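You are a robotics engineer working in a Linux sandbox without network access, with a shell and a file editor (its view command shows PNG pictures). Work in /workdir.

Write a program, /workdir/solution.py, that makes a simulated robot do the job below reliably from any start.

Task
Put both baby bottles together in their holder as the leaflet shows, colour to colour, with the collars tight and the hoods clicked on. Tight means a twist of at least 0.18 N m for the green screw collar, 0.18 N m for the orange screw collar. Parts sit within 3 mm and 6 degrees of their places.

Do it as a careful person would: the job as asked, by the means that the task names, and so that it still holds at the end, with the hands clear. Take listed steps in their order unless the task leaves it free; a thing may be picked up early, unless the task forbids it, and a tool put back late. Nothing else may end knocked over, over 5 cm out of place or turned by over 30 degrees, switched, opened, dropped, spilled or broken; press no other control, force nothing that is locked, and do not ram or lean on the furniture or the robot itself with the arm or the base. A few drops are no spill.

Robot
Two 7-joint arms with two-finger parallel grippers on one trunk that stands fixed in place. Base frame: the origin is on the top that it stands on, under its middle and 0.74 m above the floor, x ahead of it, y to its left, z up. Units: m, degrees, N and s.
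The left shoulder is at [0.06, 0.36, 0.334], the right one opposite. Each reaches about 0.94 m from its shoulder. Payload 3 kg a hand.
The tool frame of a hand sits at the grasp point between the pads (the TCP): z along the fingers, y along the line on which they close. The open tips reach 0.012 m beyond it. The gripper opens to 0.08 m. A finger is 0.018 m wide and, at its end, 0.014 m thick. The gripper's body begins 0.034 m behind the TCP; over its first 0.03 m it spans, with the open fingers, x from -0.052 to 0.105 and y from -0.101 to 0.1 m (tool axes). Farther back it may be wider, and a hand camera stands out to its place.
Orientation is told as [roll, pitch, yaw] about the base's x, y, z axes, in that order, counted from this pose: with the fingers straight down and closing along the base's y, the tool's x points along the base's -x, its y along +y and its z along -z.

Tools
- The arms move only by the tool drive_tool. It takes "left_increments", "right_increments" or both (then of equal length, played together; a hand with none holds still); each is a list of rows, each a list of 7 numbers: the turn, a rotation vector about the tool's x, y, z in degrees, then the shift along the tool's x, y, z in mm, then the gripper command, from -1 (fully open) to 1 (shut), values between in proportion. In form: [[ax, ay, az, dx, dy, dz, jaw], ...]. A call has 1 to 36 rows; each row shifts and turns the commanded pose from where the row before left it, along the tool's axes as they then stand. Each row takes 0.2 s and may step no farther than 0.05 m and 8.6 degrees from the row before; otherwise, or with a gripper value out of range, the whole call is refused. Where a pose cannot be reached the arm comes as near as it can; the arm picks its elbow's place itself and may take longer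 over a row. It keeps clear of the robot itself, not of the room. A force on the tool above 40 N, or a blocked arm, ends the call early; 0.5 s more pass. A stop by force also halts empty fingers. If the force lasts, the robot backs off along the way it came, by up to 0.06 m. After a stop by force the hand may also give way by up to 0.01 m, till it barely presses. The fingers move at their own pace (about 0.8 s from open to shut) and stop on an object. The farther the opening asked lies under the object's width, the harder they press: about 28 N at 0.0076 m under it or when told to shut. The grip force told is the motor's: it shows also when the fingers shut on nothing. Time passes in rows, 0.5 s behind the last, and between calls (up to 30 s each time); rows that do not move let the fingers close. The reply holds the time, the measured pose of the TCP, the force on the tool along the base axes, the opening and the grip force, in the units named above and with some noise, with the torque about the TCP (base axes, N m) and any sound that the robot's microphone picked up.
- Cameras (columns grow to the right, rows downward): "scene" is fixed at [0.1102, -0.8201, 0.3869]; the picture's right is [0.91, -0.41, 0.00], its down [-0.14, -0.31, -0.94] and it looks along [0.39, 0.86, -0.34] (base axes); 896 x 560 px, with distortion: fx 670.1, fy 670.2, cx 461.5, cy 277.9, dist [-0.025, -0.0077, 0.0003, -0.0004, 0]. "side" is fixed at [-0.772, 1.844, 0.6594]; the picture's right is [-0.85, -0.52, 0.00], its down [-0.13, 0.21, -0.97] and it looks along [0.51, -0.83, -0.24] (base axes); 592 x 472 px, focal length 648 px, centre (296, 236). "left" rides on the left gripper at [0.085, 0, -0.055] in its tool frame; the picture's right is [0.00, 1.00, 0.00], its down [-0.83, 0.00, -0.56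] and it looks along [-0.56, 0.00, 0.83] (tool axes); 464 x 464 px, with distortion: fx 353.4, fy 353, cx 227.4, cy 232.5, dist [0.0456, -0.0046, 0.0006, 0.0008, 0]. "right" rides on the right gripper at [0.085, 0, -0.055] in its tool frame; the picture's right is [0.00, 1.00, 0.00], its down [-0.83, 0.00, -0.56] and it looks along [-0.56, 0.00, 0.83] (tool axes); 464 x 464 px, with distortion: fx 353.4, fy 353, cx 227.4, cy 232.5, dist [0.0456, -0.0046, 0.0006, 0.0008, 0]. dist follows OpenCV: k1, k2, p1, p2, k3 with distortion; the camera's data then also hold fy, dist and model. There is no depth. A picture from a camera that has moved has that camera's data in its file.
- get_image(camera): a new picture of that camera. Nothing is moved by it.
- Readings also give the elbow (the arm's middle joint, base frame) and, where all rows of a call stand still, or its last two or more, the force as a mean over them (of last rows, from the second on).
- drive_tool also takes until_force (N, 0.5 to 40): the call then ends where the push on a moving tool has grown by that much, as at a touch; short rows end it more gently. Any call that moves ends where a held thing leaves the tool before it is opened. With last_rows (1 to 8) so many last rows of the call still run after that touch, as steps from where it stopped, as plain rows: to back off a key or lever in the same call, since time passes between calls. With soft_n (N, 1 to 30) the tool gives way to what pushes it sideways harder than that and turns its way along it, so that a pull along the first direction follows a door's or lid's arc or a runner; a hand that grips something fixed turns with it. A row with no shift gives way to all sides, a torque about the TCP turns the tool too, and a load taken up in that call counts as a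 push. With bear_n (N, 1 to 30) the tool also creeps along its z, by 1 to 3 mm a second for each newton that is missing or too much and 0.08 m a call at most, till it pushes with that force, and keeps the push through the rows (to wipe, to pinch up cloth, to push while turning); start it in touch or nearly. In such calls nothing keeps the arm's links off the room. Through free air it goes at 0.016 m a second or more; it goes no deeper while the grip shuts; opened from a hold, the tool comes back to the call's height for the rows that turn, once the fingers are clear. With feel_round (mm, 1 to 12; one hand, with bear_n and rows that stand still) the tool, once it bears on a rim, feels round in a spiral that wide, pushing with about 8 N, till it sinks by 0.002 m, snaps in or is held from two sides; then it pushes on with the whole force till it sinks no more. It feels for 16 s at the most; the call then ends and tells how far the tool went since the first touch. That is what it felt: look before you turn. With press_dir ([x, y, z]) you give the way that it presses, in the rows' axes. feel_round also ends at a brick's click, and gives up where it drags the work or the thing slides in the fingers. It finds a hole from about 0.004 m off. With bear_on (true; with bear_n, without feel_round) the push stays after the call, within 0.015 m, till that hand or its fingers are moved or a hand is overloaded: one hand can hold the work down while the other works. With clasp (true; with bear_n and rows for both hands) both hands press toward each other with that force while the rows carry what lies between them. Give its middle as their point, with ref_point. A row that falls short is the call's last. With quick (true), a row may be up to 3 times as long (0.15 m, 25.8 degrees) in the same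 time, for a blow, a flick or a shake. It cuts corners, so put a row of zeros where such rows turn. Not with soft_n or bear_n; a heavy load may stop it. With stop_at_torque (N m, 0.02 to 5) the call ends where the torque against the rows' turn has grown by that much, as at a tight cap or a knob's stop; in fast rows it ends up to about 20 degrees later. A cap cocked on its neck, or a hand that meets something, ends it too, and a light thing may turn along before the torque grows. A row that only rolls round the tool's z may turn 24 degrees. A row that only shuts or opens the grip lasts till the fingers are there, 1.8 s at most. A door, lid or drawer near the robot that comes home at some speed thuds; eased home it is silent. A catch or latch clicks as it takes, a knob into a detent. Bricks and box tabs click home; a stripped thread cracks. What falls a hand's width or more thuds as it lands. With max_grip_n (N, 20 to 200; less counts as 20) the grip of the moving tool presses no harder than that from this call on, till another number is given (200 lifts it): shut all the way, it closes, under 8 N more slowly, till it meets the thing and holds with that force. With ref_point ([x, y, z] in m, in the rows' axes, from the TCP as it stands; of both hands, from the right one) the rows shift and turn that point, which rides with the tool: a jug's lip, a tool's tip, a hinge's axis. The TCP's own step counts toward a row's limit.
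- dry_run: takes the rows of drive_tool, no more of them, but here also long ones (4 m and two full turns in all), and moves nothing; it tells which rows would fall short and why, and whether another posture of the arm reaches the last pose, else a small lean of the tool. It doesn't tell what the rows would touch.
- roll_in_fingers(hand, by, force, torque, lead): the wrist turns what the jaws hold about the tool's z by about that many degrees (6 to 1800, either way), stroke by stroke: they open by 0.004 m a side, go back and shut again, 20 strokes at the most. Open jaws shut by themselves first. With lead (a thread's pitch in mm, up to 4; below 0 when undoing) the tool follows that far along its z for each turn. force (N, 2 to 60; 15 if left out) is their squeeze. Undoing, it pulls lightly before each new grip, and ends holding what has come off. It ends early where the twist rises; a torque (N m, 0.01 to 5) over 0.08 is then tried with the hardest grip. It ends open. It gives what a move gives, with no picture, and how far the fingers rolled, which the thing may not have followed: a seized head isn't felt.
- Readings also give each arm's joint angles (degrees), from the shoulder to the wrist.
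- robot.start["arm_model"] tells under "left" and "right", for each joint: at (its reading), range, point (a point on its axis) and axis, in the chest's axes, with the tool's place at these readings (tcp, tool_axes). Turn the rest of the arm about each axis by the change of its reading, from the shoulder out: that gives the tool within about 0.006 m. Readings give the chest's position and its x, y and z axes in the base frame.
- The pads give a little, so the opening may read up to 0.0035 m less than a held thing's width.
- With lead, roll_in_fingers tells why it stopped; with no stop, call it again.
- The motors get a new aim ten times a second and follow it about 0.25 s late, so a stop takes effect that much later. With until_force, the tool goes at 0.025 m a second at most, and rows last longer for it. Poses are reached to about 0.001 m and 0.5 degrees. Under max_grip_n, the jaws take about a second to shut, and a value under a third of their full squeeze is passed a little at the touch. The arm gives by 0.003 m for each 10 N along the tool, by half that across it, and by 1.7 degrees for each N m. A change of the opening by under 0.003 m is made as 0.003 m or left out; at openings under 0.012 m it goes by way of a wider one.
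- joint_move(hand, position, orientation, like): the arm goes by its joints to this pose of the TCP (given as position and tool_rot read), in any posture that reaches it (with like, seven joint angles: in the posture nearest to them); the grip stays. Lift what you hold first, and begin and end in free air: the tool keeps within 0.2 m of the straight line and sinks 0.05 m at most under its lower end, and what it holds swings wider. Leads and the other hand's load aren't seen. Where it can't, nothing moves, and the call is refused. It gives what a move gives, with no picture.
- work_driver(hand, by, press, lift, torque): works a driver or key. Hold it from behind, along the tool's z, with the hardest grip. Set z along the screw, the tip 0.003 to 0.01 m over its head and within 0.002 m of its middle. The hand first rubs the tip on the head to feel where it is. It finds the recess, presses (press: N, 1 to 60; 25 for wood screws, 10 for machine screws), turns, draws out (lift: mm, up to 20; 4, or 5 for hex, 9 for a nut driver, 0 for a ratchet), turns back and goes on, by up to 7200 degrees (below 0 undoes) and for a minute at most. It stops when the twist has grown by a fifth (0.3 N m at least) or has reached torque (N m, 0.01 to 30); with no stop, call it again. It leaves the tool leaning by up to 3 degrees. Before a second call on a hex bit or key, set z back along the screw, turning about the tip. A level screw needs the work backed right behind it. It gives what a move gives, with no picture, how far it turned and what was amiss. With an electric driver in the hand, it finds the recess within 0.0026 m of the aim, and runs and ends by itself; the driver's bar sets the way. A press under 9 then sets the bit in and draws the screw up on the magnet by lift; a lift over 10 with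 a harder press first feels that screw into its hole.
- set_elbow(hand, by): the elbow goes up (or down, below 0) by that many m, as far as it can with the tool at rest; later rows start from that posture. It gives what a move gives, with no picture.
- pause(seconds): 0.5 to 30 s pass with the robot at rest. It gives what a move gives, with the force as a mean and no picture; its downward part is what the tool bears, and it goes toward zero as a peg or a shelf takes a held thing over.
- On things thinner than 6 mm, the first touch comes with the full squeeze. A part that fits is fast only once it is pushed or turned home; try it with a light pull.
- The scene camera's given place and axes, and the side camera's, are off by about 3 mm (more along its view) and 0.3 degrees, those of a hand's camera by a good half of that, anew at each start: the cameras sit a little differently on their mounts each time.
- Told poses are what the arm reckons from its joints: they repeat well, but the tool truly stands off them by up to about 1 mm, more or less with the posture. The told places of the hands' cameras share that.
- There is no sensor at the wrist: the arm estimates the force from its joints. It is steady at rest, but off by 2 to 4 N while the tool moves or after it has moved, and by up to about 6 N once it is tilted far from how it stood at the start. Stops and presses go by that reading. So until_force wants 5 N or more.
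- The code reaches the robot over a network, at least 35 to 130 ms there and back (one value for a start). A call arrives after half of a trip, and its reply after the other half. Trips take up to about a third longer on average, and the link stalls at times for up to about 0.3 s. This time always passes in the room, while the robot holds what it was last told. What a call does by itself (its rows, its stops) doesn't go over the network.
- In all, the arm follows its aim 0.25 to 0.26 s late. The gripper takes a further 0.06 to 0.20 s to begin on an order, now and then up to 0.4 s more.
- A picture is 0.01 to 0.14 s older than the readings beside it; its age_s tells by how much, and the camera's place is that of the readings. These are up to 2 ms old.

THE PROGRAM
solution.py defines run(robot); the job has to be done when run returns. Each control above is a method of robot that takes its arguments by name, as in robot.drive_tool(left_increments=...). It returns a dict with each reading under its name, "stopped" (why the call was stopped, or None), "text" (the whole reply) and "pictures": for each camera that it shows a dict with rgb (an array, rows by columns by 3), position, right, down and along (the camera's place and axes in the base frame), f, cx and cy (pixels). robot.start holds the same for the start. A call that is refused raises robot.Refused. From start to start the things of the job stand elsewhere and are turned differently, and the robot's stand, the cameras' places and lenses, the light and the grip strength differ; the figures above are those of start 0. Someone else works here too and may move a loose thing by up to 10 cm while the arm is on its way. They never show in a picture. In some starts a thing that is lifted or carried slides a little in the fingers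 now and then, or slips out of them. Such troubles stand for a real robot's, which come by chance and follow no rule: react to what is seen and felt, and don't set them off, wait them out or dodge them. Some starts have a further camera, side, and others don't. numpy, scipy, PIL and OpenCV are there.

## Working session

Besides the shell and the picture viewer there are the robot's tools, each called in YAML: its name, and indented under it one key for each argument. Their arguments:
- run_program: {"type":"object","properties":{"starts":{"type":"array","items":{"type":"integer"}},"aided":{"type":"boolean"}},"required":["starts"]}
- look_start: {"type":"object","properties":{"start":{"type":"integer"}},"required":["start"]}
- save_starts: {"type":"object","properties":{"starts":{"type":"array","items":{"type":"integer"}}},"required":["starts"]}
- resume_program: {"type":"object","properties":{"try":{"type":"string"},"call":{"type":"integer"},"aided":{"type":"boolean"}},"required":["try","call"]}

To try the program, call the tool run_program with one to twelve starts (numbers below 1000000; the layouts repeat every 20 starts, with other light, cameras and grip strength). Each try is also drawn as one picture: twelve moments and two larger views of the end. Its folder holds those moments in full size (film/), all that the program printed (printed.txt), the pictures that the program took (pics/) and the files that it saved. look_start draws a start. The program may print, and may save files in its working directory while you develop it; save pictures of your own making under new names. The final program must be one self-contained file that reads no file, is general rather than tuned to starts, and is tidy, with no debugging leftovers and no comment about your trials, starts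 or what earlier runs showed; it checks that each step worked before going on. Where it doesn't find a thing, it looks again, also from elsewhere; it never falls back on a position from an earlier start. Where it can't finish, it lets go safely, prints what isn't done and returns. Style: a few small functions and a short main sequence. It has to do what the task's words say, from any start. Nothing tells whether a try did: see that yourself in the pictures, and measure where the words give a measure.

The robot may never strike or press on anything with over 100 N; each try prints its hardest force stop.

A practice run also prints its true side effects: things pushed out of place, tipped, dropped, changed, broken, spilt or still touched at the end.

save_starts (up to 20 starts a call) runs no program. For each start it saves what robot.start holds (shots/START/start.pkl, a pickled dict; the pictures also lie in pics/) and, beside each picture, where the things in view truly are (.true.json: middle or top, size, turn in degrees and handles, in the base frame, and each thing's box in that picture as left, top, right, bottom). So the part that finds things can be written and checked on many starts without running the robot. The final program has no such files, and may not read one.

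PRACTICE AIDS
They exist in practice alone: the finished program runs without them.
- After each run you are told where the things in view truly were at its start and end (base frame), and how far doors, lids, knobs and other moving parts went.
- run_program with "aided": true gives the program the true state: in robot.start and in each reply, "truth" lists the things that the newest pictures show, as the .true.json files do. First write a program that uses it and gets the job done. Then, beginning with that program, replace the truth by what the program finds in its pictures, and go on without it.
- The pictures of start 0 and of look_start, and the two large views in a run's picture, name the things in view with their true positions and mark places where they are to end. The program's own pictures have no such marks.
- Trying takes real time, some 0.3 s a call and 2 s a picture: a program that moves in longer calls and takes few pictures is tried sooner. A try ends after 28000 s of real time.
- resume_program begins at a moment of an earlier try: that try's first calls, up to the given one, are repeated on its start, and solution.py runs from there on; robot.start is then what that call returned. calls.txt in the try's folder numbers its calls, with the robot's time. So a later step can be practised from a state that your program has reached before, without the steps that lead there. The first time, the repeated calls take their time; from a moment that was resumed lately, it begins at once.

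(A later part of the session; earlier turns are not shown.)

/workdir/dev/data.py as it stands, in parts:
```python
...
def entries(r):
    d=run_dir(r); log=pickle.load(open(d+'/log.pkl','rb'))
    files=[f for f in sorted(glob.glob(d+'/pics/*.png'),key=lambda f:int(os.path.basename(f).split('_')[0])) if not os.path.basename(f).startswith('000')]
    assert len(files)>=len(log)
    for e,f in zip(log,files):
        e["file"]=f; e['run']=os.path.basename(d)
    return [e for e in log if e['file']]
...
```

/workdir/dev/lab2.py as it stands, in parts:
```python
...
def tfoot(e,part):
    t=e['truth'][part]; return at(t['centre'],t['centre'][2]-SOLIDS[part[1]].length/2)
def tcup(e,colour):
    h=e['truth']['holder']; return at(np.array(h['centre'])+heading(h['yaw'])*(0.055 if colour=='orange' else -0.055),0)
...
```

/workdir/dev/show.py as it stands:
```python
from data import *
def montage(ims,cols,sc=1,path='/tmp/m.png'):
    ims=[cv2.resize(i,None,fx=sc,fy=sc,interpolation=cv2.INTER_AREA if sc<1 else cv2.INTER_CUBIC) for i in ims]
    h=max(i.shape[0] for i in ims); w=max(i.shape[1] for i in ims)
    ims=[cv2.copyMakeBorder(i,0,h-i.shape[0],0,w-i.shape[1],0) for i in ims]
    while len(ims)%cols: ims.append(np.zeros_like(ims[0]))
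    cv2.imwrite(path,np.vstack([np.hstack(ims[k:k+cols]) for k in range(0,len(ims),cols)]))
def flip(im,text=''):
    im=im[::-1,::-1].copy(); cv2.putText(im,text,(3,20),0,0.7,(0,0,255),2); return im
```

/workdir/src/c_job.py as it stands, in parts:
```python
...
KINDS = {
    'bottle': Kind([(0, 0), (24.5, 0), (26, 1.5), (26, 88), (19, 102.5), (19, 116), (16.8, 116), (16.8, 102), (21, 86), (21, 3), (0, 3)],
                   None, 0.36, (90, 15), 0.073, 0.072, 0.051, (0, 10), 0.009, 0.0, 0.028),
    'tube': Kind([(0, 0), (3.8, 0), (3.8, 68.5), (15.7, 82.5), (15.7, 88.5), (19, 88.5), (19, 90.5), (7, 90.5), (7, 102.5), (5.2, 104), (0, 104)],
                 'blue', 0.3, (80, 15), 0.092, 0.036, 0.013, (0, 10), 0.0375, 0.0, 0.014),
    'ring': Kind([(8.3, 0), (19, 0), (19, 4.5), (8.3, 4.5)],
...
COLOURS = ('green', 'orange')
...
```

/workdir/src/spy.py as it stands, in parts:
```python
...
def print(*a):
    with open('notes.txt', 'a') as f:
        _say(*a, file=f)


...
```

run_program:
  starts: [31,32,33,34,35,36,37,38,39,40]
  aided: true

```text
start 31: the program ran to its end; ended at 734 s after 487 calls; force stops 0; side effects: none; picture: runs/032_start31/film.png
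truly, at the start (base frame, m): twin bottle holder middle [0.359, -0.004, 0.019], turned 52.0 degrees; green baby bottle middle [0.419, 0.41, 0.062], turned -95.0 degrees; blue vent tube middle [0.413, 0.325, 0.056], turned -95.0 degrees; white vent ring middle [0.406, 0.24, 0.015], turned -95.0 degrees; baby bottle teat middle [0.292, 0.249, 0.023], turned -95.0 degrees; orange baby bottle middle [0.423, -0.403, 0.062], turned -90.0 degrees; blue vent tube middle [0.423, -0.318, 0.056], turned -90.0 degrees; white vent ring middle [0.423, -0.233, 0.015], turned -90.0 degrees; baby bottle teat middle [0.308, -0.232, 0.023], turned -90.0 degrees; green screw collar middle [0.298, 0.334, 0.017], turned -95.0 degrees; green teat hood middle [0.305, 0.419, 0.029], turned -95.0 degrees; orange screw collar middle [0.308, -0.317, 0.017], turned -90.0 degrees; orange teat hood middle [0.308, -0.402, 0.029], turned -90.0 degrees; baby bottle leaflet middle [0.625, -0.006, 0.133], turned -92.0 degrees; first bottle tray middle [0.353, 0.33, 0.022], turned -95.0 degrees; second bottle tray middle [0.363, -0.318, 0.022], turned -90.0 degrees
truly, at the end (base frame, m): twin bottle holder middle [0.359, -0.004, 0.019], turned 52.0 degrees; green baby bottle middle [0.325, -0.048, 0.067], turned 178.0 degrees; blue vent tube middle [0.326, -0.048, 0.089], turned -141.0 degrees; white vent ring middle [0.325, -0.048, 0.13], turned -104.0 degrees; baby bottle teat middle [0.326, -0.048, 0.151], turned -102.0 degrees; orange baby bottle middle [0.394, 0.04, 0.067], turned -4.0 degrees; blue vent tube middle [0.394, 0.041, 0.089], turned -48.0 degrees; white vent ring middle [0.394, 0.041, 0.13], turned -80.0 degrees; baby bottle teat middle [0.394, 0.04, 0.151], turned -86.0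 degrees; green screw collar middle [0.325, -0.048, 0.125], turned 35.0 degrees; green teat hood middle [0.325, -0.048, 0.152], turned 147.0 degrees; orange screw collar middle [0.394, 0.04, 0.125], turned 66.0 degrees; orange teat hood middle [0.394, 0.04, 0.152], turned 18.0 degrees; first bottle tray middle [0.353, 0.33, 0.022], turned -95.0 degrees; second bottle tray middle [0.363, -0.318, 0.022], turned -90.0 degrees; teal t-shirt middle [0.613, -0.411, 0.032], its own corners (two of the hem, then the upper outer ends) [[0.534, -0.415, 0.001], [0.606, -0.407, 0.001], [0.662, -0.509, 0.001], [0.558, -0.334, 0.001]], the middle of its top edge [0.697, -0.433, 0.005], 21% lying open

start 32: the program ran to its end; ended at 726 s after 469 calls; force stops 0; side effects: none; picture: runs/032_start32/film.png
truly, at the start (base frame, m): twin bottle holder middle [0.329, 0.037, 0.019], turned 103.0 degrees; green baby bottle middle [0.421, 0.426, 0.062], turned -92.0 degrees; blue vent tube middle [0.417, 0.342, 0.056], turned -92.0 degrees; white vent ring middle [0.414, 0.257, 0.015], turned -92.0 degrees; baby bottle teat middle [0.299, 0.261, 0.023], turned -92.0 degrees; orange baby bottle middle [0.401, -0.423, 0.062], turned -94.0 degrees; blue vent tube middle [0.407, -0.338, 0.056], turned -94.0 degrees; white vent ring middle [0.413, -0.253, 0.015], turned -94.0 degrees; baby bottle teat middle [0.298, -0.245, 0.023], turned -94.0 degrees; green screw collar middle [0.302, 0.346, 0.017], turned -92.0 degrees; green teat hood middle [0.306, 0.431, 0.029], turned -92.0 degrees; orange screw collar middle [0.292, -0.33, 0.017], turned -94.0 degrees; orange teat hood middle [0.286, -0.415, 0.029], turned -94.0 degrees; teal t-shirt middle [0.613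, -0.411, 0.032], its own corners (two of the hem, then the upper outer ends) [[0.534, -0.415, 0.001], [0.606, -0.407, 0.001], [0.662, -0.509, 0.001], [0.558, -0.334, 0.001]], the middle of its top edge [0.697, -0.433, 0.005], 21% lying open; baby bottle leaflet middle [0.619, -0.029, 0.133], turned -90.0 degrees; second bottle tray middle [0.347, -0.334, 0.022], turned -94.0 degrees
truly, at the end (base frame, m): twin bottle holder middle [0.329, 0.036, 0.019], turned 102.0 degrees; green baby bottle middle [0.341, -0.019, 0.067], turned -179.0 degrees; blue vent tube middle [0.341, -0.019, 0.089], turned -150.0 degrees; white vent ring middle [0.341, -0.019, 0.13], turned -103.0 degrees; baby bottle teat middle [0.342, -0.019, 0.151], turned -116.0 degrees; orange baby bottle middle [0.318, 0.092, 0.067], turned -5.0 degrees; blue vent tube middle [0.318, 0.092, 0.089], turned -52.0 degrees; white vent ring middle [0.318, 0.092, 0.13], turned -82.0 degrees; baby bottle teat middle [0.318, 0.092, 0.151], turned -84.0 degrees; green screw collar middle [0.341, -0.019, 0.125], turned 49.0 degrees; green teat hood middle [0.341, -0.019, 0.152], turned 158.0 degrees; orange screw collar middle [0.318, 0.092, 0.125], turned 60.0 degrees; orange teat hood middle [0.318, 0.092, 0.152], turned 29.0 degrees; first bottle tray middle [0.357, 0.344, 0.022], turned -92.0 degrees; second bottle tray middle [0.347, -0.334, 0.022], turned -94.0 degrees; teal t-shirt middle [0.613, -0.411, 0.032], its own corners (two of the hem, then the upper outer ends) [[0.534, -0.415, 0.001], [0.606, -0.407, 0.001], [0.662, -0.509, 0.001], [0.558, -0.334, 0.001]], the middle of its top edge [0.697, -0.433, 0.005], 21% lying open

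start 33: the program ran to its end; ended at 700 s after 463 calls; force stops 0; side effects: none; picture: runs/032_start33/film.png
truly, at the start (base frame, m): twin bottle holder middle [0.34, -0.023, 0.019], turned -28.0 degrees; green baby bottle middle [0.426, 0.345, 0.062], turned -95.0 degrees; blue vent tube middle [0.418, 0.26, 0.056], turned -95.0 degrees; white vent ring middle [0.411, 0.176, 0.015], turned -95.0 degrees; baby bottle teat middle [0.296, 0.186, 0.023], turned -95.0 degrees; orange baby bottle middle [0.418, -0.445, 0.062], turned -88.0 degrees; blue vent tube middle [0.416, -0.36, 0.056], turned -88.0 degrees; white vent ring middle [0.413, -0.275, 0.015], turned -88.0 degrees; baby bottle teat middle [0.298, -0.279, 0.023], turned -88.0 degrees; green screw collar middle [0.304, 0.27, 0.017], turned -95.0 degrees; green teat hood middle [0.311, 0.355, 0.029], turned -95.0 degrees; orange screw collar middle [0.301, -0.364, 0.017], turned -88.0 degrees; orange teat hood middle [0.303, -0.449, 0.029], turned -88.0 degrees; baby bottle leaflet middle [0.629, -0.042, 0.133], turned -91.0 degrees; teal t-shirt middle [0.613, -0.46, 0.032], its own corners (two of the hem, then the upper outer ends) [[0.534, -0.465, 0.001], [0.606, -0.457, 0.001], [0.662, -0.559, 0.001], [0.558, -0.384, 0.001]], the middle of its top edge [0.697, -0.483, 0.005], 21% lying open; first bottle tray middle [0.358, 0.266, 0.022], turned -95.0 degrees
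truly, at the end (base frame, m): twin bottle holder middle [0.34, -0.025, 0.019], turned -28.0 degrees; green baby bottle middle [0.29, 0.001, 0.067], turned 177.0 degrees; blue vent tube middle [0.291, 0.002, 0.089], turned -140.0 degrees; white vent ring middle [0.29, 0.001, 0.13], turned -110.0 degrees; baby bottle teat middle [0.29, 0.001, 0.151], turned -109.0 degrees; orange baby bottle middle [0.391, -0.053, 0.067], turned -28.0 degrees; blue vent tube middle [0.392, -0.054, 0.089], turned -46.0 degrees; white vent ring middle [0.392, -0.054, 0.13], turned -93.0 degrees; baby bottle teat middle [0.391, -0.053, 0.151], turned -98.0 degrees; green screw collar middle [0.29, 0.001, 0.125], turned 32.0 degrees; green teat hood middle [0.29, 0.001, 0.152], turned 158.0 degrees; orange screw collar middle [0.391, -0.053, 0.125], turned 61.0 degrees; orange teat hood middle [0.391, -0.053, 0.152], turned 15.0 degrees; second bottle tray middle [0.356, -0.362, 0.022], turned -88.0 degrees; first bottle tray middle [0.358, 0.266, 0.022], turned -95.0 degrees; teal t-shirt middle [0.613, -0.46, 0.032], its own corners (two of the hem, then the upper outer ends) [[0.534, -0.465, 0.001], [0.606, -0.457, 0.001], [0.662, -0.559, 0.001], [0.558, -0.384, 0.001]], the middle of its top edge [0.697, -0.483, 0.005], 21% lying open

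start 34: the program ran to its end; ended at 664 s after 450 calls; force stops 0; side effects: none; picture: runs/032_start34/film.png
truly, at the start (base frame, m): twin bottle holder middle [0.372, 0.017, 0.019], turned -83.0 degrees; green baby bottle middle [0.357, 0.472, 0.062], turned -87.0 degrees; blue vent tube middle [0.362, 0.387, 0.056], turned -87.0 degrees; white vent ring middle [0.367, 0.302, 0.015], turned -87.0 degrees; baby bottle teat middle [0.252, 0.296, 0.023], turned -87.0 degrees; orange baby bottle middle [0.367, -0.367, 0.062], turned -89.0 degrees; blue vent tube middle [0.365, -0.282, 0.056], turned -89.0 degrees; white vent ring middle [0.363, -0.197, 0.015], turned -89.0 degrees; baby bottle teat middle [0.248, -0.2, 0.023], turned -89.0 degrees; green screw collar middle [0.247, 0.381, 0.017], turned -87.0 degrees; green teat hood middle [0.243, 0.466, 0.029], turned -87.0 degrees; orange screw collar middle [0.25, -0.285, 0.017], turned -89.0 degrees; orange teat hood middle [0.252, -0.37, 0.029], turned -89.0 degrees; teal t-shirt middle [0.563, -0.361, 0.032], its own corners (two of the hem, then the upper outer ends) [[0.484, -0.365, 0.001], [0.556, -0.357, 0.001], [0.612, -0.459, 0.001], [0.508, -0.284, 0.001]], the middle of its top edge [0.647, -0.383, 0.005], 21% lying open; baby bottle leaflet middle [0.577, 0.006, 0.133], turned -89.0 degrees; first bottle tray middle [0.302, 0.384, 0.022], turned -87.0 degrees
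truly, at the end (base frame, m): twin bottle holder middle [0.373, 0.017, 0.019], turned -83.0 degrees; green baby bottle middle [0.365, 0.072, 0.067], turned -171.0 degrees; blue vent tube middle [0.366, 0.073, 0.089], turned -135.0 degrees; white vent ring middle [0.365, 0.072, 0.13], turned -90.0 degrees; baby bottle teat middle [0.365, 0.072, 0.151], turned -79.0 degrees; orange baby bottle middle [0.38, -0.038, 0.067], turned -25.0 degrees; blue vent tube middle [0.38, -0.038, 0.089], turned -71.0 degrees; white vent ring middle [0.38, -0.037, 0.13], turned -95.0 degrees; baby bottle teat middle [0.38, -0.037, 0.151], turned -106.0 degrees; green screw collar middle [0.365, 0.072, 0.125], turned 71.0 degrees; green teat hood middle [0.365, 0.072, 0.152], turned 170.0 degrees; orange screw collar middle [0.38, -0.038, 0.125], turned -16.0 degrees; orange teat hood middle [0.38, -0.038, 0.152], turned -151.0 degrees; first bottle tray middle [0.302, 0.384, 0.022], turned -87.0 degrees; teal t-shirt middle [0.563, -0.361, 0.032], its own corners (two of the hem, then the upper outer ends) [[0.484, -0.365, 0.001], [0.556, -0.357, 0.001], [0.612, -0.459, 0.001], [0.508, -0.284, 0.001]], the middle of its top edge [0.647, -0.383, 0.005], 21% lying open; second bottle tray middle [0.305, -0.284, 0.022], turned -89.0 degrees

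start 35: the program ran to its end; ended at 721 s after 461 calls; force stops 0; side effects: none; picture: runs/032_start35/film.png
truly, at the start (base frame, m): twin bottle holder middle [0.391, 0.038, 0.019], turned 71.0 degrees; green baby bottle middle [0.475, 0.466, 0.062], turned -89.0 degrees; blue vent tube middle [0.476, 0.381, 0.056], turned -89.0 degrees; white vent ring middle [0.477, 0.296, 0.015], turned -89.0 degrees; baby bottle teat middle [0.362, 0.294, 0.023], turned -89.0 degrees; orange baby bottle middle [0.404, -0.411, 0.062], turned -93.0 degrees; blue vent tube middle [0.408, -0.326, 0.056], turned -93.0 degrees; white vent ring middle [0.413, -0.241, 0.015], turned -93.0 degrees; baby bottle teat middle [0.298, -0.235, 0.023], turned -93.0 degrees; green screw collar middle [0.361, 0.379, 0.017], turned -89.0 degrees; green teat hood middle [0.36, 0.464, 0.029], turned -89.0 degrees; orange screw collar middle [0.294, -0.32, 0.017], turned -93.0 degrees; orange teat hood middle [0.289, -0.405, 0.029], turned -93.0 degrees; teal t-shirt middle [0.613, -0.411, 0.032], its own corners (two of the hem, then the upper outer ends) [[0.534, -0.415, 0.001], [0.606, -0.407, 0.001], [0.662, -0.509, 0.001], [0.558, -0.334, 0.001]], the middle of its top edge [0.697, -0.433, 0.005], 21% lying open; baby bottle leaflet middle [0.61, -0.002, 0.133], turned -90.0 degrees; second bottle tray middle [0.349, -0.323, 0.022], turned -93.0 degrees
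truly, at the end (base frame, m): twin bottle holder middle [0.39, 0.037, 0.019], turned 71.0 degrees; green baby bottle middle [0.372, -0.017, 0.067], turned -174.0 degrees; blue vent tube middle [0.371, -0.017, 0.089], turned -146.0 degrees; white vent ring middle [0.371, -0.018, 0.13], turned -102.0 degrees; baby bottle teat middle [0.371, -0.017, 0.151], turned -99.0 degrees; orange baby bottle middle [0.409, 0.09, 0.067], turned -3.0 degrees; blue vent tube middle [0.407, 0.09, 0.089], turned -47.0 degrees; white vent ring middle [0.408, 0.09, 0.13], turned -83.0 degrees; baby bottle teat middle [0.408, 0.09, 0.151], turned -90.0 degrees; green screw collar middle [0.372, -0.017, 0.125], turned 69.0 degrees; green teat hood middle [0.372, -0.017, 0.152], turned 162.0 degrees; orange screw collar middle [0.409, 0.09, 0.125], turned 56.0 degrees; orange teat hood middle [0.409, 0.09, 0.152], turned 18.0 degrees; first bottle tray middle [0.416, 0.38, 0.022], turned -89.0 degrees; second bottle tray middle [0.348, -0.322, 0.022], turned -93.0 degrees; teal t-shirt middle [0.613, -0.411, 0.032], its own corners (two of the hem, then the upper outer ends) [[0.534, -0.415, 0.001], [0.606, -0.407, 0.001], [0.662, -0.509, 0.001], [0.558, -0.334, 0.001]], the middle of its top edge [0.697, -0.433, 0.005], 21% lying open

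start 36: the program ran to its end; ended at 729 s after 460 calls; force stops 0; side effects: none; picture: runs/032_start36/film.png
truly, at the start (base frame, m): twin bottle holder middle [0.304, 0.007, 0.019], turned -35.0 degrees; green baby bottle middle [0.408, 0.402, 0.062], turned -85.0 degrees; blue vent tube middle [0.415, 0.317, 0.056], turned -85.0 degrees; white vent ring middle [0.422, 0.232, 0.015], turned -85.0 degrees; baby bottle teat middle [0.307, 0.223, 0.023], turned -85.0 degrees; orange baby bottle middle [0.425, -0.396, 0.062], turned -90.0 degrees; blue vent tube middle [0.425, -0.311, 0.056], turned -90.0 degrees; white vent ring middle [0.426, -0.226, 0.015], turned -90.0 degrees; baby bottle teat middle [0.311, -0.225, 0.023], turned -90.0 degrees; green screw collar middle [0.301, 0.308, 0.017], turned -85.0 degrees; green teat hood middle [0.294, 0.392, 0.029], turned -85.0 degrees; orange screw collar middle [0.31, -0.31, 0.017], turned -90.0 degrees; orange teat hood middle [0.31, -0.395, 0.029], turned -90.0 degrees; baby bottle leaflet middle [0.633, 0.028, 0.133], turned -90.0 degrees; second bottle tray middle [0.365, -0.31, 0.022], turned -90.0 degrees; teal t-shirt middle [0.613, -0.41, 0.032], its own corners (two of the hem, then the upper outer ends) [[0.534, -0.415, 0.001], [0.606, -0.407, 0.001], [0.662, -0.509, 0.001], [0.558, -0.334, 0.001]], the middle of its top edge [0.697, -0.433, 0.005], 21% lying open
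truly, at the end (base frame, m): twin bottle holder middle [0.304, 0.007, 0.019], turned -35.0 degrees; green baby bottle middle [0.258, 0.039, 0.067], turned 178.0 degrees; blue vent tube middle [0.258, 0.039, 0.089], turned -138.0 degrees; white vent ring middle [0.258, 0.039, 0.13], turned -106.0 degrees; baby bottle teat middle [0.258, 0.039, 0.151], turned -90.0 degrees; orange baby bottle middle [0.35, -0.024, 0.067], turned -41.0 degrees; blue vent tube middle [0.349, -0.025, 0.089], turned -51.0 degrees; white vent ring middle [0.349, -0.025, 0.13], turned -84.0 degrees; baby bottle teat middle [0.35, -0.024, 0.151], turned -91.0 degrees; green screw collar middle [0.258, 0.039, 0.125], turned 37.0 degrees; green teat hood middle [0.258, 0.039, 0.152], turned -101.0 degrees; orange screw collar middle [0.35, -0.024, 0.125], turned 20.0 degrees; orange teat hood middle [0.35, -0.024, 0.152], turned 7.0 degrees; first bottle tray middle [0.355, 0.312, 0.022], turned -85.0 degrees; second bottle tray middle [0.366, -0.31, 0.022], turned -90.0 degrees; teal t-shirt middle [0.613, -0.41, 0.032], its own corners (two of the hem, then the upper outer ends) [[0.534, -0.415, 0.001], [0.606, -0.407, 0.001], [0.662, -0.509, 0.001], [0.558, -0.334, 0.001]], the middle of its top edge [0.697, -0.433, 0.005], 21% lying open

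start 37: the program ran to its end; ended at 697 s after 454 calls; force stops 0; side effects: none; picture: runs/032_start37/film.png
truly, at the start (base frame, m): twin bottle holder middle [0.367, 0.018, 0.019], turned 136.0 degrees; green baby bottle middle [0.413, 0.416, 0.062], turned -89.0 degrees; blue vent tube middle [0.415, 0.331, 0.056], turned -89.0 degrees; white vent ring middle [0.417, 0.246, 0.015], turned -89.0 degrees; baby bottle teat middle [0.302, 0.243, 0.023], turned -89.0 degrees; orange baby bottle middle [0.426, -0.428, 0.062], turned -88.0 degrees; blue vent tube middle [0.423, -0.343, 0.056], turned -88.0 degrees; white vent ring middle [0.42, -0.258, 0.015], turned -88.0 degrees; baby bottle teat middle [0.305, -0.262, 0.023], turned -88.0 degrees; green screw collar middle [0.3, 0.328, 0.017], turned -89.0 degrees; green teat hood middle [0.298, 0.413, 0.029], turned -89.0 degrees; orange screw collar middle [0.308, -0.347, 0.017], turned -88.0 degrees; orange teat hood middle [0.311, -0.432, 0.029], turned -88.0 degrees; teal t-shirt middle [0.613, -0.411, 0.032], its own corners (two of the hem, then the upper outer ends) [[0.534, -0.415, 0.001], [0.606, -0.407, 0.001], [0.662, -0.509, 0.001], [0.558, -0.334, 0.001]], the middle of its top edge [0.697, -0.433, 0.005], 21% lying open; baby bottle leaflet middle [0.625, 0.0, 0.133], turned -90.0 degrees; second bottle tray middle [0.363, -0.345, 0.022], turned -88.0 degrees
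truly, at the end (base frame, m): twin bottle holder middle [0.368, 0.016, 0.019], turned 137.0 degrees; green baby bottle middle [0.41, -0.023, 0.067], turned -176.0 degrees; blue vent tube middle [0.41, -0.023, 0.089], turned -133.0 degrees; white vent ring middle [0.411, -0.023, 0.13], turned -101.0 degrees; baby bottle teat middle [0.41, -0.022, 0.151], turned -82.0 degrees; orange baby bottle middle [0.328, 0.054, 0.067], turned 19.0 degrees; blue vent tube middle [0.329, 0.053, 0.089], turned -31.0 degrees; white vent ring middle [0.329, 0.053, 0.13], turned -78.0 degrees; baby bottle teat middle [0.329, 0.054, 0.151], turned -90.0 degrees; green screw collar middle [0.41, -0.023, 0.125], turned 53.0 degrees; green teat hood middle [0.41, -0.023, 0.152], turned 162.0 degrees; orange screw collar middle [0.328, 0.054, 0.125], turned 104.0 degrees; orange teat hood middle [0.328, 0.054, 0.152], turned 35.0 degrees; second bottle tray middle [0.363, -0.345, 0.022], turned -88.0 degrees; first bottle tray middle [0.355, 0.33, 0.022], turned -89.0 degrees; teal t-shirt middle [0.613, -0.411, 0.032], its own corners (two of the hem, then the upper outer ends) [[0.534, -0.415, 0.001], [0.606, -0.407, 0.001], [0.662, -0.509, 0.001], [0.558, -0.334, 0.001]], the middle of its top edge [0.697, -0.433, 0.005], 21% lying open

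start 38: the program ran to its end; ended at 700 s after 456 calls; force stops 0; side effects: none; picture: runs/032_start38/film.png
truly, at the start (base frame, m): twin bottle holder middle [0.322, 0.077, 0.019], turned 22.0 degrees; green baby bottle middle [0.361, 0.475, 0.062], turned -87.0 degrees; blue vent tube middle [0.366, 0.39, 0.056], turned -87.0 degrees; white vent ring middle [0.371, 0.305, 0.015], turned -87.0 degrees; baby bottle teat middle [0.256, 0.298, 0.023], turned -87.0 degrees; orange baby bottle middle [0.355, -0.342, 0.062], turned -91.0 degrees; blue vent tube middle [0.357, -0.257, 0.056], turned -91.0 degrees; white vent ring middle [0.359, -0.172, 0.015], turned -91.0 degrees; baby bottle teat middle [0.244, -0.17, 0.023], turned -91.0 degrees; green screw collar middle [0.251, 0.383, 0.017], turned -87.0 degrees; green teat hood middle [0.246, 0.468, 0.029], turned -87.0 degrees; orange screw collar middle [0.242, -0.255, 0.017], turned -91.0 degrees; orange teat hood middle [0.24, -0.34, 0.029], turned -91.0 degrees; baby bottle leaflet middle [0.585, 0.037, 0.133], turned -90.0 degrees; teal t-shirt middle [0.563, -0.361, 0.032], its own corners (two of the hem, then the upper outer ends) [[0.484, -0.365, 0.001], [0.556, -0.357, 0.001], [0.612, -0.459, 0.001], [0.508, -0.284, 0.001]], the middle of its top edge [0.647, -0.383, 0.005], 21% lying open; second bottle tray middle [0.297, -0.256, 0.022], turned -91.0 degrees
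truly, at the end (base frame, m): twin bottle holder middle [0.322, 0.077, 0.019], turned 21.0 degrees; green baby bottle middle [0.269, 0.056, 0.067], turned 175.0 degrees; blue vent tube middle [0.269, 0.056, 0.089], turned -150.0 degrees; white vent ring middle [0.27, 0.056, 0.13], turned -103.0 degrees; baby bottle teat middle [0.27, 0.056, 0.151], turned -98.0 degrees; orange baby bottle middle [0.374, 0.096, 0.067], turned 0.0 degrees; blue vent tube middle [0.375, 0.096, 0.089], turned -56.0 degrees; white vent ring middle [0.375, 0.096, 0.13], turned -82.0 degrees; baby bottle teat middle [0.375, 0.096, 0.151], turned -96.0 degrees; green screw collar middle [0.269, 0.056, 0.125], turned 11.0 degrees; green teat hood middle [0.269, 0.056, 0.152], turned 138.0 degrees; orange screw collar middle [0.374, 0.096, 0.125], turned 85.0 degrees; orange teat hood middle [0.374, 0.096, 0.152], turned -91.0 degrees; first bottle tray middle [0.306, 0.386, 0.022], turned -87.0 degrees; teal t-shirt middle [0.563, -0.361, 0.032], its own corners (two of the hem, then the upper outer ends) [[0.484, -0.365, 0.001], [0.556, -0.357, 0.001], [0.612, -0.459, 0.001], [0.508, -0.284, 0.001]], the middle of its top edge [0.647, -0.383, 0.005], 21% lying open; second bottle tray middle [0.297, -0.257, 0.022], turned -91.0 degrees

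start 39: the program ran to its end; ended at 711 s after 465 calls; force stops 0; side effects: none; picture: runs/032_start39/film.png
truly, at the start (base frame, m): twin bottle holder middle [0.378, 0.052, 0.019], turned 74.0 degrees; green baby bottle middle [0.418, 0.458, 0.062], turned -92.0 degrees; blue vent tube middle [0.416, 0.373, 0.056], turned -92.0 degrees; white vent ring middle [0.413, 0.288, 0.015], turned -92.0 degrees; baby bottle teat middle [0.298, 0.292, 0.023], turned -92.0 degrees; orange baby bottle middle [0.415, -0.347, 0.062], turned -90.0 degrees; blue vent tube middle [0.415, -0.262, 0.056], turned -90.0 degrees; white vent ring middle [0.415, -0.177, 0.015], turned -90.0 degrees; baby bottle teat middle [0.3, -0.177, 0.023], turned -90.0 degrees; green screw collar middle [0.301, 0.376, 0.017], turned -92.0 degrees; green teat hood middle [0.303, 0.461, 0.029], turned -92.0 degrees; orange screw collar middle [0.3, -0.262, 0.017], turned -90.0 degrees; orange teat hood middle [0.3, -0.347, 0.029], turned -90.0 degrees; baby bottle leaflet middle [0.623, 0.008, 0.133], turned -92.0 degrees; teal t-shirt middle [0.613, -0.361, 0.032], its own corners (two of the hem, then the upper outer ends) [[0.534, -0.365, 0.001], [0.606, -0.357, 0.001], [0.662, -0.459, 0.001], [0.558, -0.284, 0.001]], the middle of its top edge [0.697, -0.383, 0.005], 21% lying open; first bottle tray middle [0.356, 0.375, 0.022], turned -92.0 degrees
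truly, at the end (base frame, m): twin bottle holder middle [0.379, 0.052, 0.019], turned 73.0 degrees; green baby bottle middle [0.363, 0.0, 0.067], turned -178.0 degrees; blue vent tube middle [0.363, 0.0, 0.089], turned -146.0 degrees; white vent ring middle [0.364, 0.0, 0.13], turned -100.0 degrees; baby bottle teat middle [0.363, -0.001, 0.151], turned -145.0 degrees; orange baby bottle middle [0.395, 0.106, 0.067], turned -71.0 degrees; blue vent tube middle [0.394, 0.106, 0.089], turned -52.0 degrees; white vent ring middle [0.394, 0.107, 0.13], turned -75.0 degrees; baby bottle teat middle [0.394, 0.106, 0.151], turned -86.0 degrees; green screw collar middle [0.363, 0.0, 0.125], turned 63.0 degrees; green teat hood middle [0.363, 0.0, 0.152], turned 156.0 degrees; orange screw collar middle [0.395, 0.106, 0.125], turned 69.0 degrees; orange teat hood middle [0.395, 0.106, 0.152], turned -119.0 degrees; first bottle tray middle [0.356, 0.375, 0.022], turned -92.0 degrees; second bottle tray middle [0.355, -0.262, 0.022], turned -90.0 degrees; teal t-shirt middle [0.613, -0.361, 0.032], its own corners (two of the hem, then the upper outer ends) [[0.534, -0.365, 0.001], [0.606, -0.357, 0.001], [0.662, -0.459, 0.001], [0.558, -0.284, 0.001]], the middle of its top edge [0.697, -0.383, 0.005], 21% lying open

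start 40: the program ran to its end; ended at 780 s after 513 calls; force stops 0; side effects: none; picture: runs/032_start40/film.png
truly, at the start (base frame, m): twin bottle holder middle [0.347, 0.075, 0.019], turned 92.0 degrees; green baby bottle middle [0.35, 0.448, 0.062], turned -84.0 degrees; blue vent tube middle [0.359, 0.363, 0.056], turned -84.0 degrees; white vent ring middle [0.368, 0.279, 0.015], turned -84.0 degrees; baby bottle teat middle [0.253, 0.267, 0.023], turned -84.0 degrees; orange baby bottle middle [0.361, -0.365, 0.062], turned -93.0 degrees; blue vent tube middle [0.365, -0.28, 0.056], turned -93.0 degrees; white vent ring middle [0.369, -0.195, 0.015], turned -93.0 degrees; baby bottle teat middle [0.254, -0.19, 0.023], turned -93.0 degrees; green screw collar middle [0.244, 0.351, 0.017], turned -84.0 degrees; green teat hood middle [0.235, 0.436, 0.029], turned -84.0 degrees; orange screw collar middle [0.25, -0.275, 0.017], turned -93.0 degrees; orange teat hood middle [0.246, -0.36, 0.029], turned -93.0 degrees; teal t-shirt middle [0.563, -0.361, 0.032], its own corners (two of the hem, then the upper outer ends) [[0.484, -0.365, 0.001], [0.556, -0.357, 0.001], [0.612, -0.459, 0.001], [0.508, -0.284, 0.001]], the middle of its top edge [0.647, -0.383, 0.005], 21% lying open; baby bottle leaflet middle [0.575, 0.05, 0.133], turned -90.0 degrees; first bottle tray middle [0.299, 0.357, 0.022], turned -84.0 degrees
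truly, at the end (base frame, m): twin bottle holder middle [0.345, 0.075, 0.019], turned 92.0 degrees; green baby bottle middle [0.346, 0.02, 0.067], turned -176.0 degrees; blue vent tube middle [0.346, 0.02, 0.089], turned -135.0 degrees; white vent ring middle [0.346, 0.021, 0.13], turned -103.0 degrees; baby bottle teat middle [0.346, 0.021, 0.151], turned -143.0 degrees; orange baby bottle middle [0.344, 0.132, 0.067], turned -3.0 degrees; blue vent tube middle [0.344, 0.132, 0.089], turned -42.0 degrees; white vent ring middle [0.344, 0.132, 0.13], turned -70.0 degrees; baby bottle teat middle [0.343, 0.132, 0.151], turned -86.0 degrees; green screw collar middle [0.346, 0.02, 0.125], turned 58.0 degrees; green teat hood middle [0.346, 0.02, 0.152], turned 164.0 degrees; orange screw collar middle [0.344, 0.132, 0.125], turned 72.0 degrees; orange teat hood middle [0.344, 0.132, 0.152], turned -99.0 degrees; first bottle tray middle [0.299, 0.357, 0.022], turned -84.0 degrees; teal t-shirt middle [0.563, -0.361, 0.032], its own corners (two of the hem, then the upper outer ends) [[0.484, -0.365, 0.001], [0.556, -0.357, 0.001], [0.612, -0.459, 0.001], [0.508, -0.284, 0.001]], the middle of its top edge [0.647, -0.383, 0.005], 21% lying open; second bottle tray middle [0.305, -0.277, 0.022], turned -93.0 degrees
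```

```bash
cd /workdir; dev/drops.sh 032 300
```

```text
S31 
  397 g-hood: slip found(0/0 0.69) got(30>30) OK 
  END ok
S32  
  END ok
S33  
  END [('orange', 'tube', 5, 0.0, 0), ('orange', 'ring', 5, 0.3, 0)]
S34  
  END ok
S35  
  END ok
S36  
  END ok
S37  
  END ok
S38  
  END ok
S39 
  176 g-teat: moved moved got(0>0) OK 
  END ok
S40 
  446 o-hood: SHORT@446 NOWAY@466 OK 
  END ok
```

```bash
cd /workdir/dev && cat > off1.py <<'E'
from lab2 import *
import sys
A=[]
for r in sum((runs(x) for x in sys.argv[1:]),[]):
    es=entries(r); row=[]
    for c in COLOURS:
        def off(e,n): return (tfoot(e,(c,n))-tcup(e,c))[:2]*1000
        pre=[e for e in es if e['label'] and e['label'][0]=='see_seated' and e['label'][1]==(c,'collar')]
        first=[e for e in es if e['label'] and e['label'][0]=='see_seated' and e['label'][1]==(c,'bottle')]
        if len(pre)<2: continue
        e=es[-1]; b=off(e,'bottle')
        A.append([np.hypot(*off(first[-1],'bottle')),np.hypot(*off(pre[0],'bottle')),np.hypot(*off(pre[-1],'bottle')),np.hypot(*b)]+[np.hypot(*(off(e,n)-b)) for n in list(KINDS)[1:]]+[np.hypot(*off(e,n)) for n in list(KINDS)[1:]])
A=np.array(A); np.set_printoptions(linewidth=200)
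print('placed pre-tight post-tight end | rel. to bottle: tube ring teat collar hood | rel. to cup'); print(len(A)); print(np.percentile(A,[50,90,100],axis=0).round(1))
E
python3 off1.py 032 025 031; awk '$1>=436 && $1<=480' ../runs/032_start40/notes.txt | cut -c1-160
```

```text
placed pre-tight post-tight end | rel. to bottle: tube ring teat collar hood | rel. to cup
38
[[  1.2   1.5   1.3   1.4   1.    1.    1.    0.    0.    1.4   1.4   1.4   1.4   1.4]
 [  2.1   2.4   2.3   2.2   1.4   1.4   1.    0.    0.    2.6   3.1   2.3   2.2   2.3]
 [  2.7   2.7   2.9 137.8   2.8   6.3   8.1   5.1 459.5 139.6 143.6 145.7 142.7 458.2]]
437 t694 fetched ('orange', 'hood') w 0.0538 hang [-17.4  -0.   15.4] yaw 60 lean 45 upright at 45 3
440   SLID ('orange', 'hood') [-0.9  0.1 -1.5] tilt 0 z 0.2265
442 t703  load ('orange', 'hood') slid [ 1.8  1.7 -0.5] tilt 0.9 score 0.65 err [ 0.2  0.3 -1.5]
442 t703  stack orange score 0.51 err [-0.1  0.4]
446 t707 !! Setback in lower ('lower', ('orange', 'hood')) the arm fell short
466 t708 !! Setback in carry ('carry', ('orange', 'hood')) no clear way for the hand
475 t722  load ('orange', 'hood') slid [ 1.8  1.6 -0.6] tilt 1.0 score 0.66 err [ 0.4  0.1 -1.7]
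475 t722  stack orange score 0.51 err [-0.2  0.3]
```

```bash
cd /workdir && wc -l src/*.py && cat dev/mk.sh && cat src/a_body.py
```

```text
  250 src/a_body.py
   47 src/aided0.py
  222 src/b_sight.py
  682 src/c_job.py
  226 src/c_job0.py
  258 src/spy.py
   22 src/t_hold.py
 1707 total
#!/bin/bash
cd /workdir
if [ "$1" = final ]; then cat src/a_body.py src/b_sight.py src/c_job.py > solution.py; else cat src/a_body.py src/b_sight.py src/c_job.py src/spy.py > solution.py; fi
python3 -c "import solution" && wc -l solution.py; python3 -m pyflakes solution.py 2>/dev/null
"""Puts two vented baby bottles together in their holder, in the leaflet's order."""
from collections import namedtuple
from contextlib import suppress
from itertools import product

import cv2
import numpy as np
from scipy.optimize import least_squares
from scipy.spatial.transform import Rotation

UP = np.array([0.0, 0.0, 1.0])
CAMERA_AT = np.array([0.085, 0.0, -0.055])
CAMERA_ALONG = np.array([-0.56, 0.0, 0.83])
FULL_OPENING = 0.08
FINGERTIP = 0.012
PALM = 0.0325
TRIES = 20
RING_OF_TURNS = np.arange(24) * np.pi / 12
STILL = [0, 0, 0, 0, 0, 0]

# A pose of the tool: its place, its turn about the vertical, and how far its back leans ahead.
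Pose = namedtuple('Pose', 'place yaw lean')


class Trouble(Exception):
    """A step that could not be done."""


class Setback(Trouble):
    """A step that went wrong and may be tried again."""


def axes_of(yaw, lean):
    return Rotation.from_euler('yz', [lean, yaw], degrees=True).as_matrix() @ np.diag([-1.0, 1.0, -1.0])


def at(xy, z):
    return np.array([xy[0], xy[1], z])


def shifted(pose, by):
    return pose._replace(place=pose.place + by)


def raised(pose, z):
    return pose._replace(place=at(pose.place, z))


def between(first, second, share):
    return Pose(*(a + share * (b - a) for a, b in zip(first, second)))


def heading(degrees):
    return np.array([np.cos(np.radians(degrees)), np.sin(np.radians(degrees)), 0.0])


def tilted(degrees, towards):
    return heading(towards) * np.sin(np.radians(degrees)) + UP * np.cos(np.radians(degrees))


def unit(vector):
    return vector / np.linalg.norm(vector)


def angle(a, b):
    return float(np.degrees(np.arccos(np.clip(a @ b, -1, 1))))


def bearing(vector):
    return float(np.degrees(np.arctan2(vector[1], vector[0])))


def apart(a, b):
    return float(np.hypot(a[0] - b[0], a[1] - b[1]))


def view_pose(target, distance, yaw, lean):
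    """The pose in which the hand's camera has the target in the middle of its picture."""
    return Pose(target - axes_of(yaw, lean) @ (CAMERA_AT + CAMERA_ALONG * distance), yaw, lean)


# ---------------------------------------------------------------- the arms

class Arm:
    def __init__(self, robot, name):
        self.robot, self.name, self.reply = robot, name, robot.start
        self.side = 1 if name == 'left' else -1
        self.shoulder = np.array(robot.start['chest position']) + robot.start['arm_model'][name]['point'][0]
        self.yaw, self.jaw, self.heard, self.home = 0.0, -1.0, '', None
        self.load, self.last_held_at = None, None
        self.mount, self.white = np.zeros(6), np.ones(3)
        shot = robot.start['pictures'][name]
        self.from_camera = np.array([shot['right'], shot['down'], shot['along']]) @ (self.place - shot['position'])

    def read(self, what):
        return np.array(self.reply[f'{self.name}_{what}'])

    @property
    def place(self):
        return self.read('position')

    @property
    def axes(self):
        return Rotation.from_euler('xyz', self.read('tool_rot'), degrees=True).as_matrix() @ axes_of(0, 0)

    @property
    def pose(self):
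        across = self.axes[:, 1]
        yaw = self.yaw + (bearing(across) - 90 - self.yaw + 180) % 360 - 180
        lean = np.degrees(np.arctan2(-self.axes[:, 2] @ heading(yaw), -self.axes[2, 2]))
        return Pose(self.place, yaw, float(lean))

    def rows(self, way, step, turn):
        rows, last, place, axes = [], self.pose, self.place, self.axes
        for goal in way:
            swing = np.hypot(goal.yaw - last.yaw, goal.lean - last.lean)
            count = int(max(np.linalg.norm(goal.place - last.place) / step, swing / turn)) + 1
            for share in np.arange(1, count + 1) / count:
                there = between(last, goal, share)
                turned = axes_of(there.yaw, there.lean)
                spin = Rotation.from_matrix(axes.T @ turned).as_rotvec(degrees=True)
                rows.append([*map(float, spin), *map(float, axes.T @ (there.place - place) * 1000), self.jaw])
                place, axes = there.place, turned
            last = goal
        return rows

    def drive(self, rows, **options):
        """Plays the rows; false if they ended at a touch that was asked for."""
        for first in range(0, len(rows), 20):
            self.reply = self.robot.drive_tool(**{f'{self.name}_increments': rows[first:first + 20]}, **options)
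            self.yaw, self.heard = self.pose.yaw, self.heard + str(self.reply.get('heard') or '')
            stop = self.reply['stopped']
            if self.load:
                self.last_held_at = self.place
            if self.load and (self.read('grip_force') < 3 or self.read('width') < 0.005 or 'left the tool' in str(stop)):
                self.load = None
                raise Setback('the part slipped out')
            if stop and 'until_force' not in options:
                raise Setback(stop)
            if stop:
                return False
        return True

    def move(self, *way, step=0.048, **options):
        return self.drive(self.rows(way, step, 8.2) + [STILL + [self.jaw]] * (not options), **options)

    def settle(self, pose):
        for _ in range(3):
            self.move(pose, step=0.015)
            if np.linalg.norm(self.place - pose.place) < 0.0005:
                break
        if np.linalg.norm(self.place - pose.place) > 0.002:
            raise Setback('the arm fell short')

    def reaches(self, *way):
        for step, turn in ((0.05, 10), (0.1, 20), (0.2, 45)):
            rows = self.rows(way, step, turn)
            if len(rows) <= 36:
                break
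        return 'every row is in reach' in self.robot.dry_run(**{f'{self.name}_increments': rows})['text']

    def set_jaws(self, width):
        """The opening that the jaws take up during the next move."""
        self.jaw = float(np.clip(1 - 2 * width / FULL_OPENING, -1, 1))

    def grip(self, width, **options):
        self.set_jaws(width)
        self.drive([STILL + [self.jaw]], **options)
        return float(self.read('width'))

    def look(self):
        """A picture of the hand's camera without the fingers, and the tool's place as it was taken."""
        picture = Picture(self.robot.get_image(camera=self.name)['pictures'][self.name], self.mount, self.white)
        picture.tool, half = picture.told[0] + self.from_camera @ picture.told[1], self.read('width') / 2
        finger = np.vstack([block((-0.01, 0.01), (half - 0.001, half + 0.016), (-0.013, 0), 1),
                            block((-0.012, 0.012), (half - 0.001, half + 0.03), (0.01, 0.034), 1)])
        for side in (1, -1):
            picture.cover(picture.tool + finger * [1, side, 1] @ self.axes.T)
        return picture

    def park(self):
        goal = Pose(np.array([0.36, self.side * 0.48, 0.3]), 0.0, 20.0)
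        if np.linalg.norm(self.place - goal.place) > 0.02:
            self.move(raised(self.pose, max(self.place[2], 0.23 if self.home is not None else 0.31)), goal)
        if self.home is None:
            self.home = self.read('joint angles')
        if np.abs(self.read('joint angles') - self.home).max() > 35:
            with suppress(self.robot.Refused):
                self.reply = self.robot.joint_move(hand=self.name, position=goal.place.tolist(),
                                                   orientation=[0, goal.lean, 0], like=self.home.tolist())

    def natural_yaw(self, xy):
        return bearing(at(xy, 0) - self.shoulder)


# ---------------------------------------------------------------- keeping the hand clear

def block(xs, ys, backs, spacing=0.012):
    """Points on a box in the tool's axes; backs are distances behind the grasp point."""
    grid = [np.linspace(a, b, int(abs(b - a) / spacing) + 2) for a, b in (xs, ys, backs)]
    return np.stack(np.meshgrid(*grid), -1).reshape(-1, 3) * [1, 1, -1]


def drum(radius, backs):
    turns, back = np.meshgrid(np.linspace(0, 2 * np.pi, 24, endpoint=False), np.arange(*backs, 0.02))
    return np.stack([radius * np.cos(turns), radius * np.sin(turns), -back], -1).reshape(-1, 3)


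HAND_BODY = np.vstack([
    block((-0.021, 0.021), (-0.102, 0.102), (0.034, 0.1)),
    block((-0.052, -0.03), (-0.03, 0.03), (0.046, 0.08)),
    block((0.078, 0.11), (-0.014, 0.014), (0.052, 0.082)),
    block((0.03, 0.08), (-0.008, 0.008), (0.07, 0.095)),
    drum(0.05, (0.1, 0.125)), drum(0.09, (0.125, 0.29))])


def finger_reach(degrees):
    """How far the fingertips reach beyond the grasp point in a direction at that angle to the fingers."""
    return FINGERTIP * abs(np.cos(np.radians(degrees))) + 0.009 * abs(np.sin(np.radians(degrees)))


def body_height(lean):
    """The height of the lowest point of the hand, without its fingers, over the grasp point."""
    return float((HAND_BODY @ axes_of(0, lean)[2]).min())


def gap_between(points, posts):
    """The least gap between points and upright posts, each given as x, y, radius and top."""
    posts = posts[np.hypot(*(posts[:, :2] - points[0, :2]).T) < 0.42]
    beside = np.hypot(points[:, :1] - posts[:, 0], points[:, 1:2] - posts[:, 1]) - posts[:, 2]
    return float(np.maximum(beside, points[:, 2:] - posts[:, 3]).min(initial=1.0))


def clearance(pose, jaws, posts):
    """The least gap between the hand, with its jaws anywhere between two widths, and upright posts."""
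    inner, outer = min(jaws) / 2, max(jaws) / 2
    finger = np.vstack([block((-0.009, 0.009), (inner, outer + 0.015), (-0.012, 0.004), 0.005),
                        block((-0.011, 0.011), (inner, outer + 0.021), (0.004, 0.018), 0.007),
                        block((-0.011, 0.011), (inner, outer + 0.028), (0.018, 0.034), 0.008)])
    points = pose.place + np.vstack([finger, finger * [1, -1, 1], HAND_BODY]) @ axes_of(pose.yaw, pose.lean).T
    return gap_between(points, posts)


def wrist_clearance(pose, shoulder, posts):
    """The least gap of wrist and forearm to posts and to low clutter; the steeper the hand, the less sure their place."""
    back, elbow = tilted(pose.lean, pose.yaw), shoulder + UP * 0.25
    wrist = pose.place + back * 0.207
    wrist += unit(np.cross(back, np.cross(elbow - wrist, back))) * 0.088
    points = wrist + np.outer([0, 0.06, 0.12], unit(elbow - wrist))
    return min(gap_between(points, posts), wrist[2] - 0.04) - 0.06 - 0.0005 * abs(pose.lean)
```

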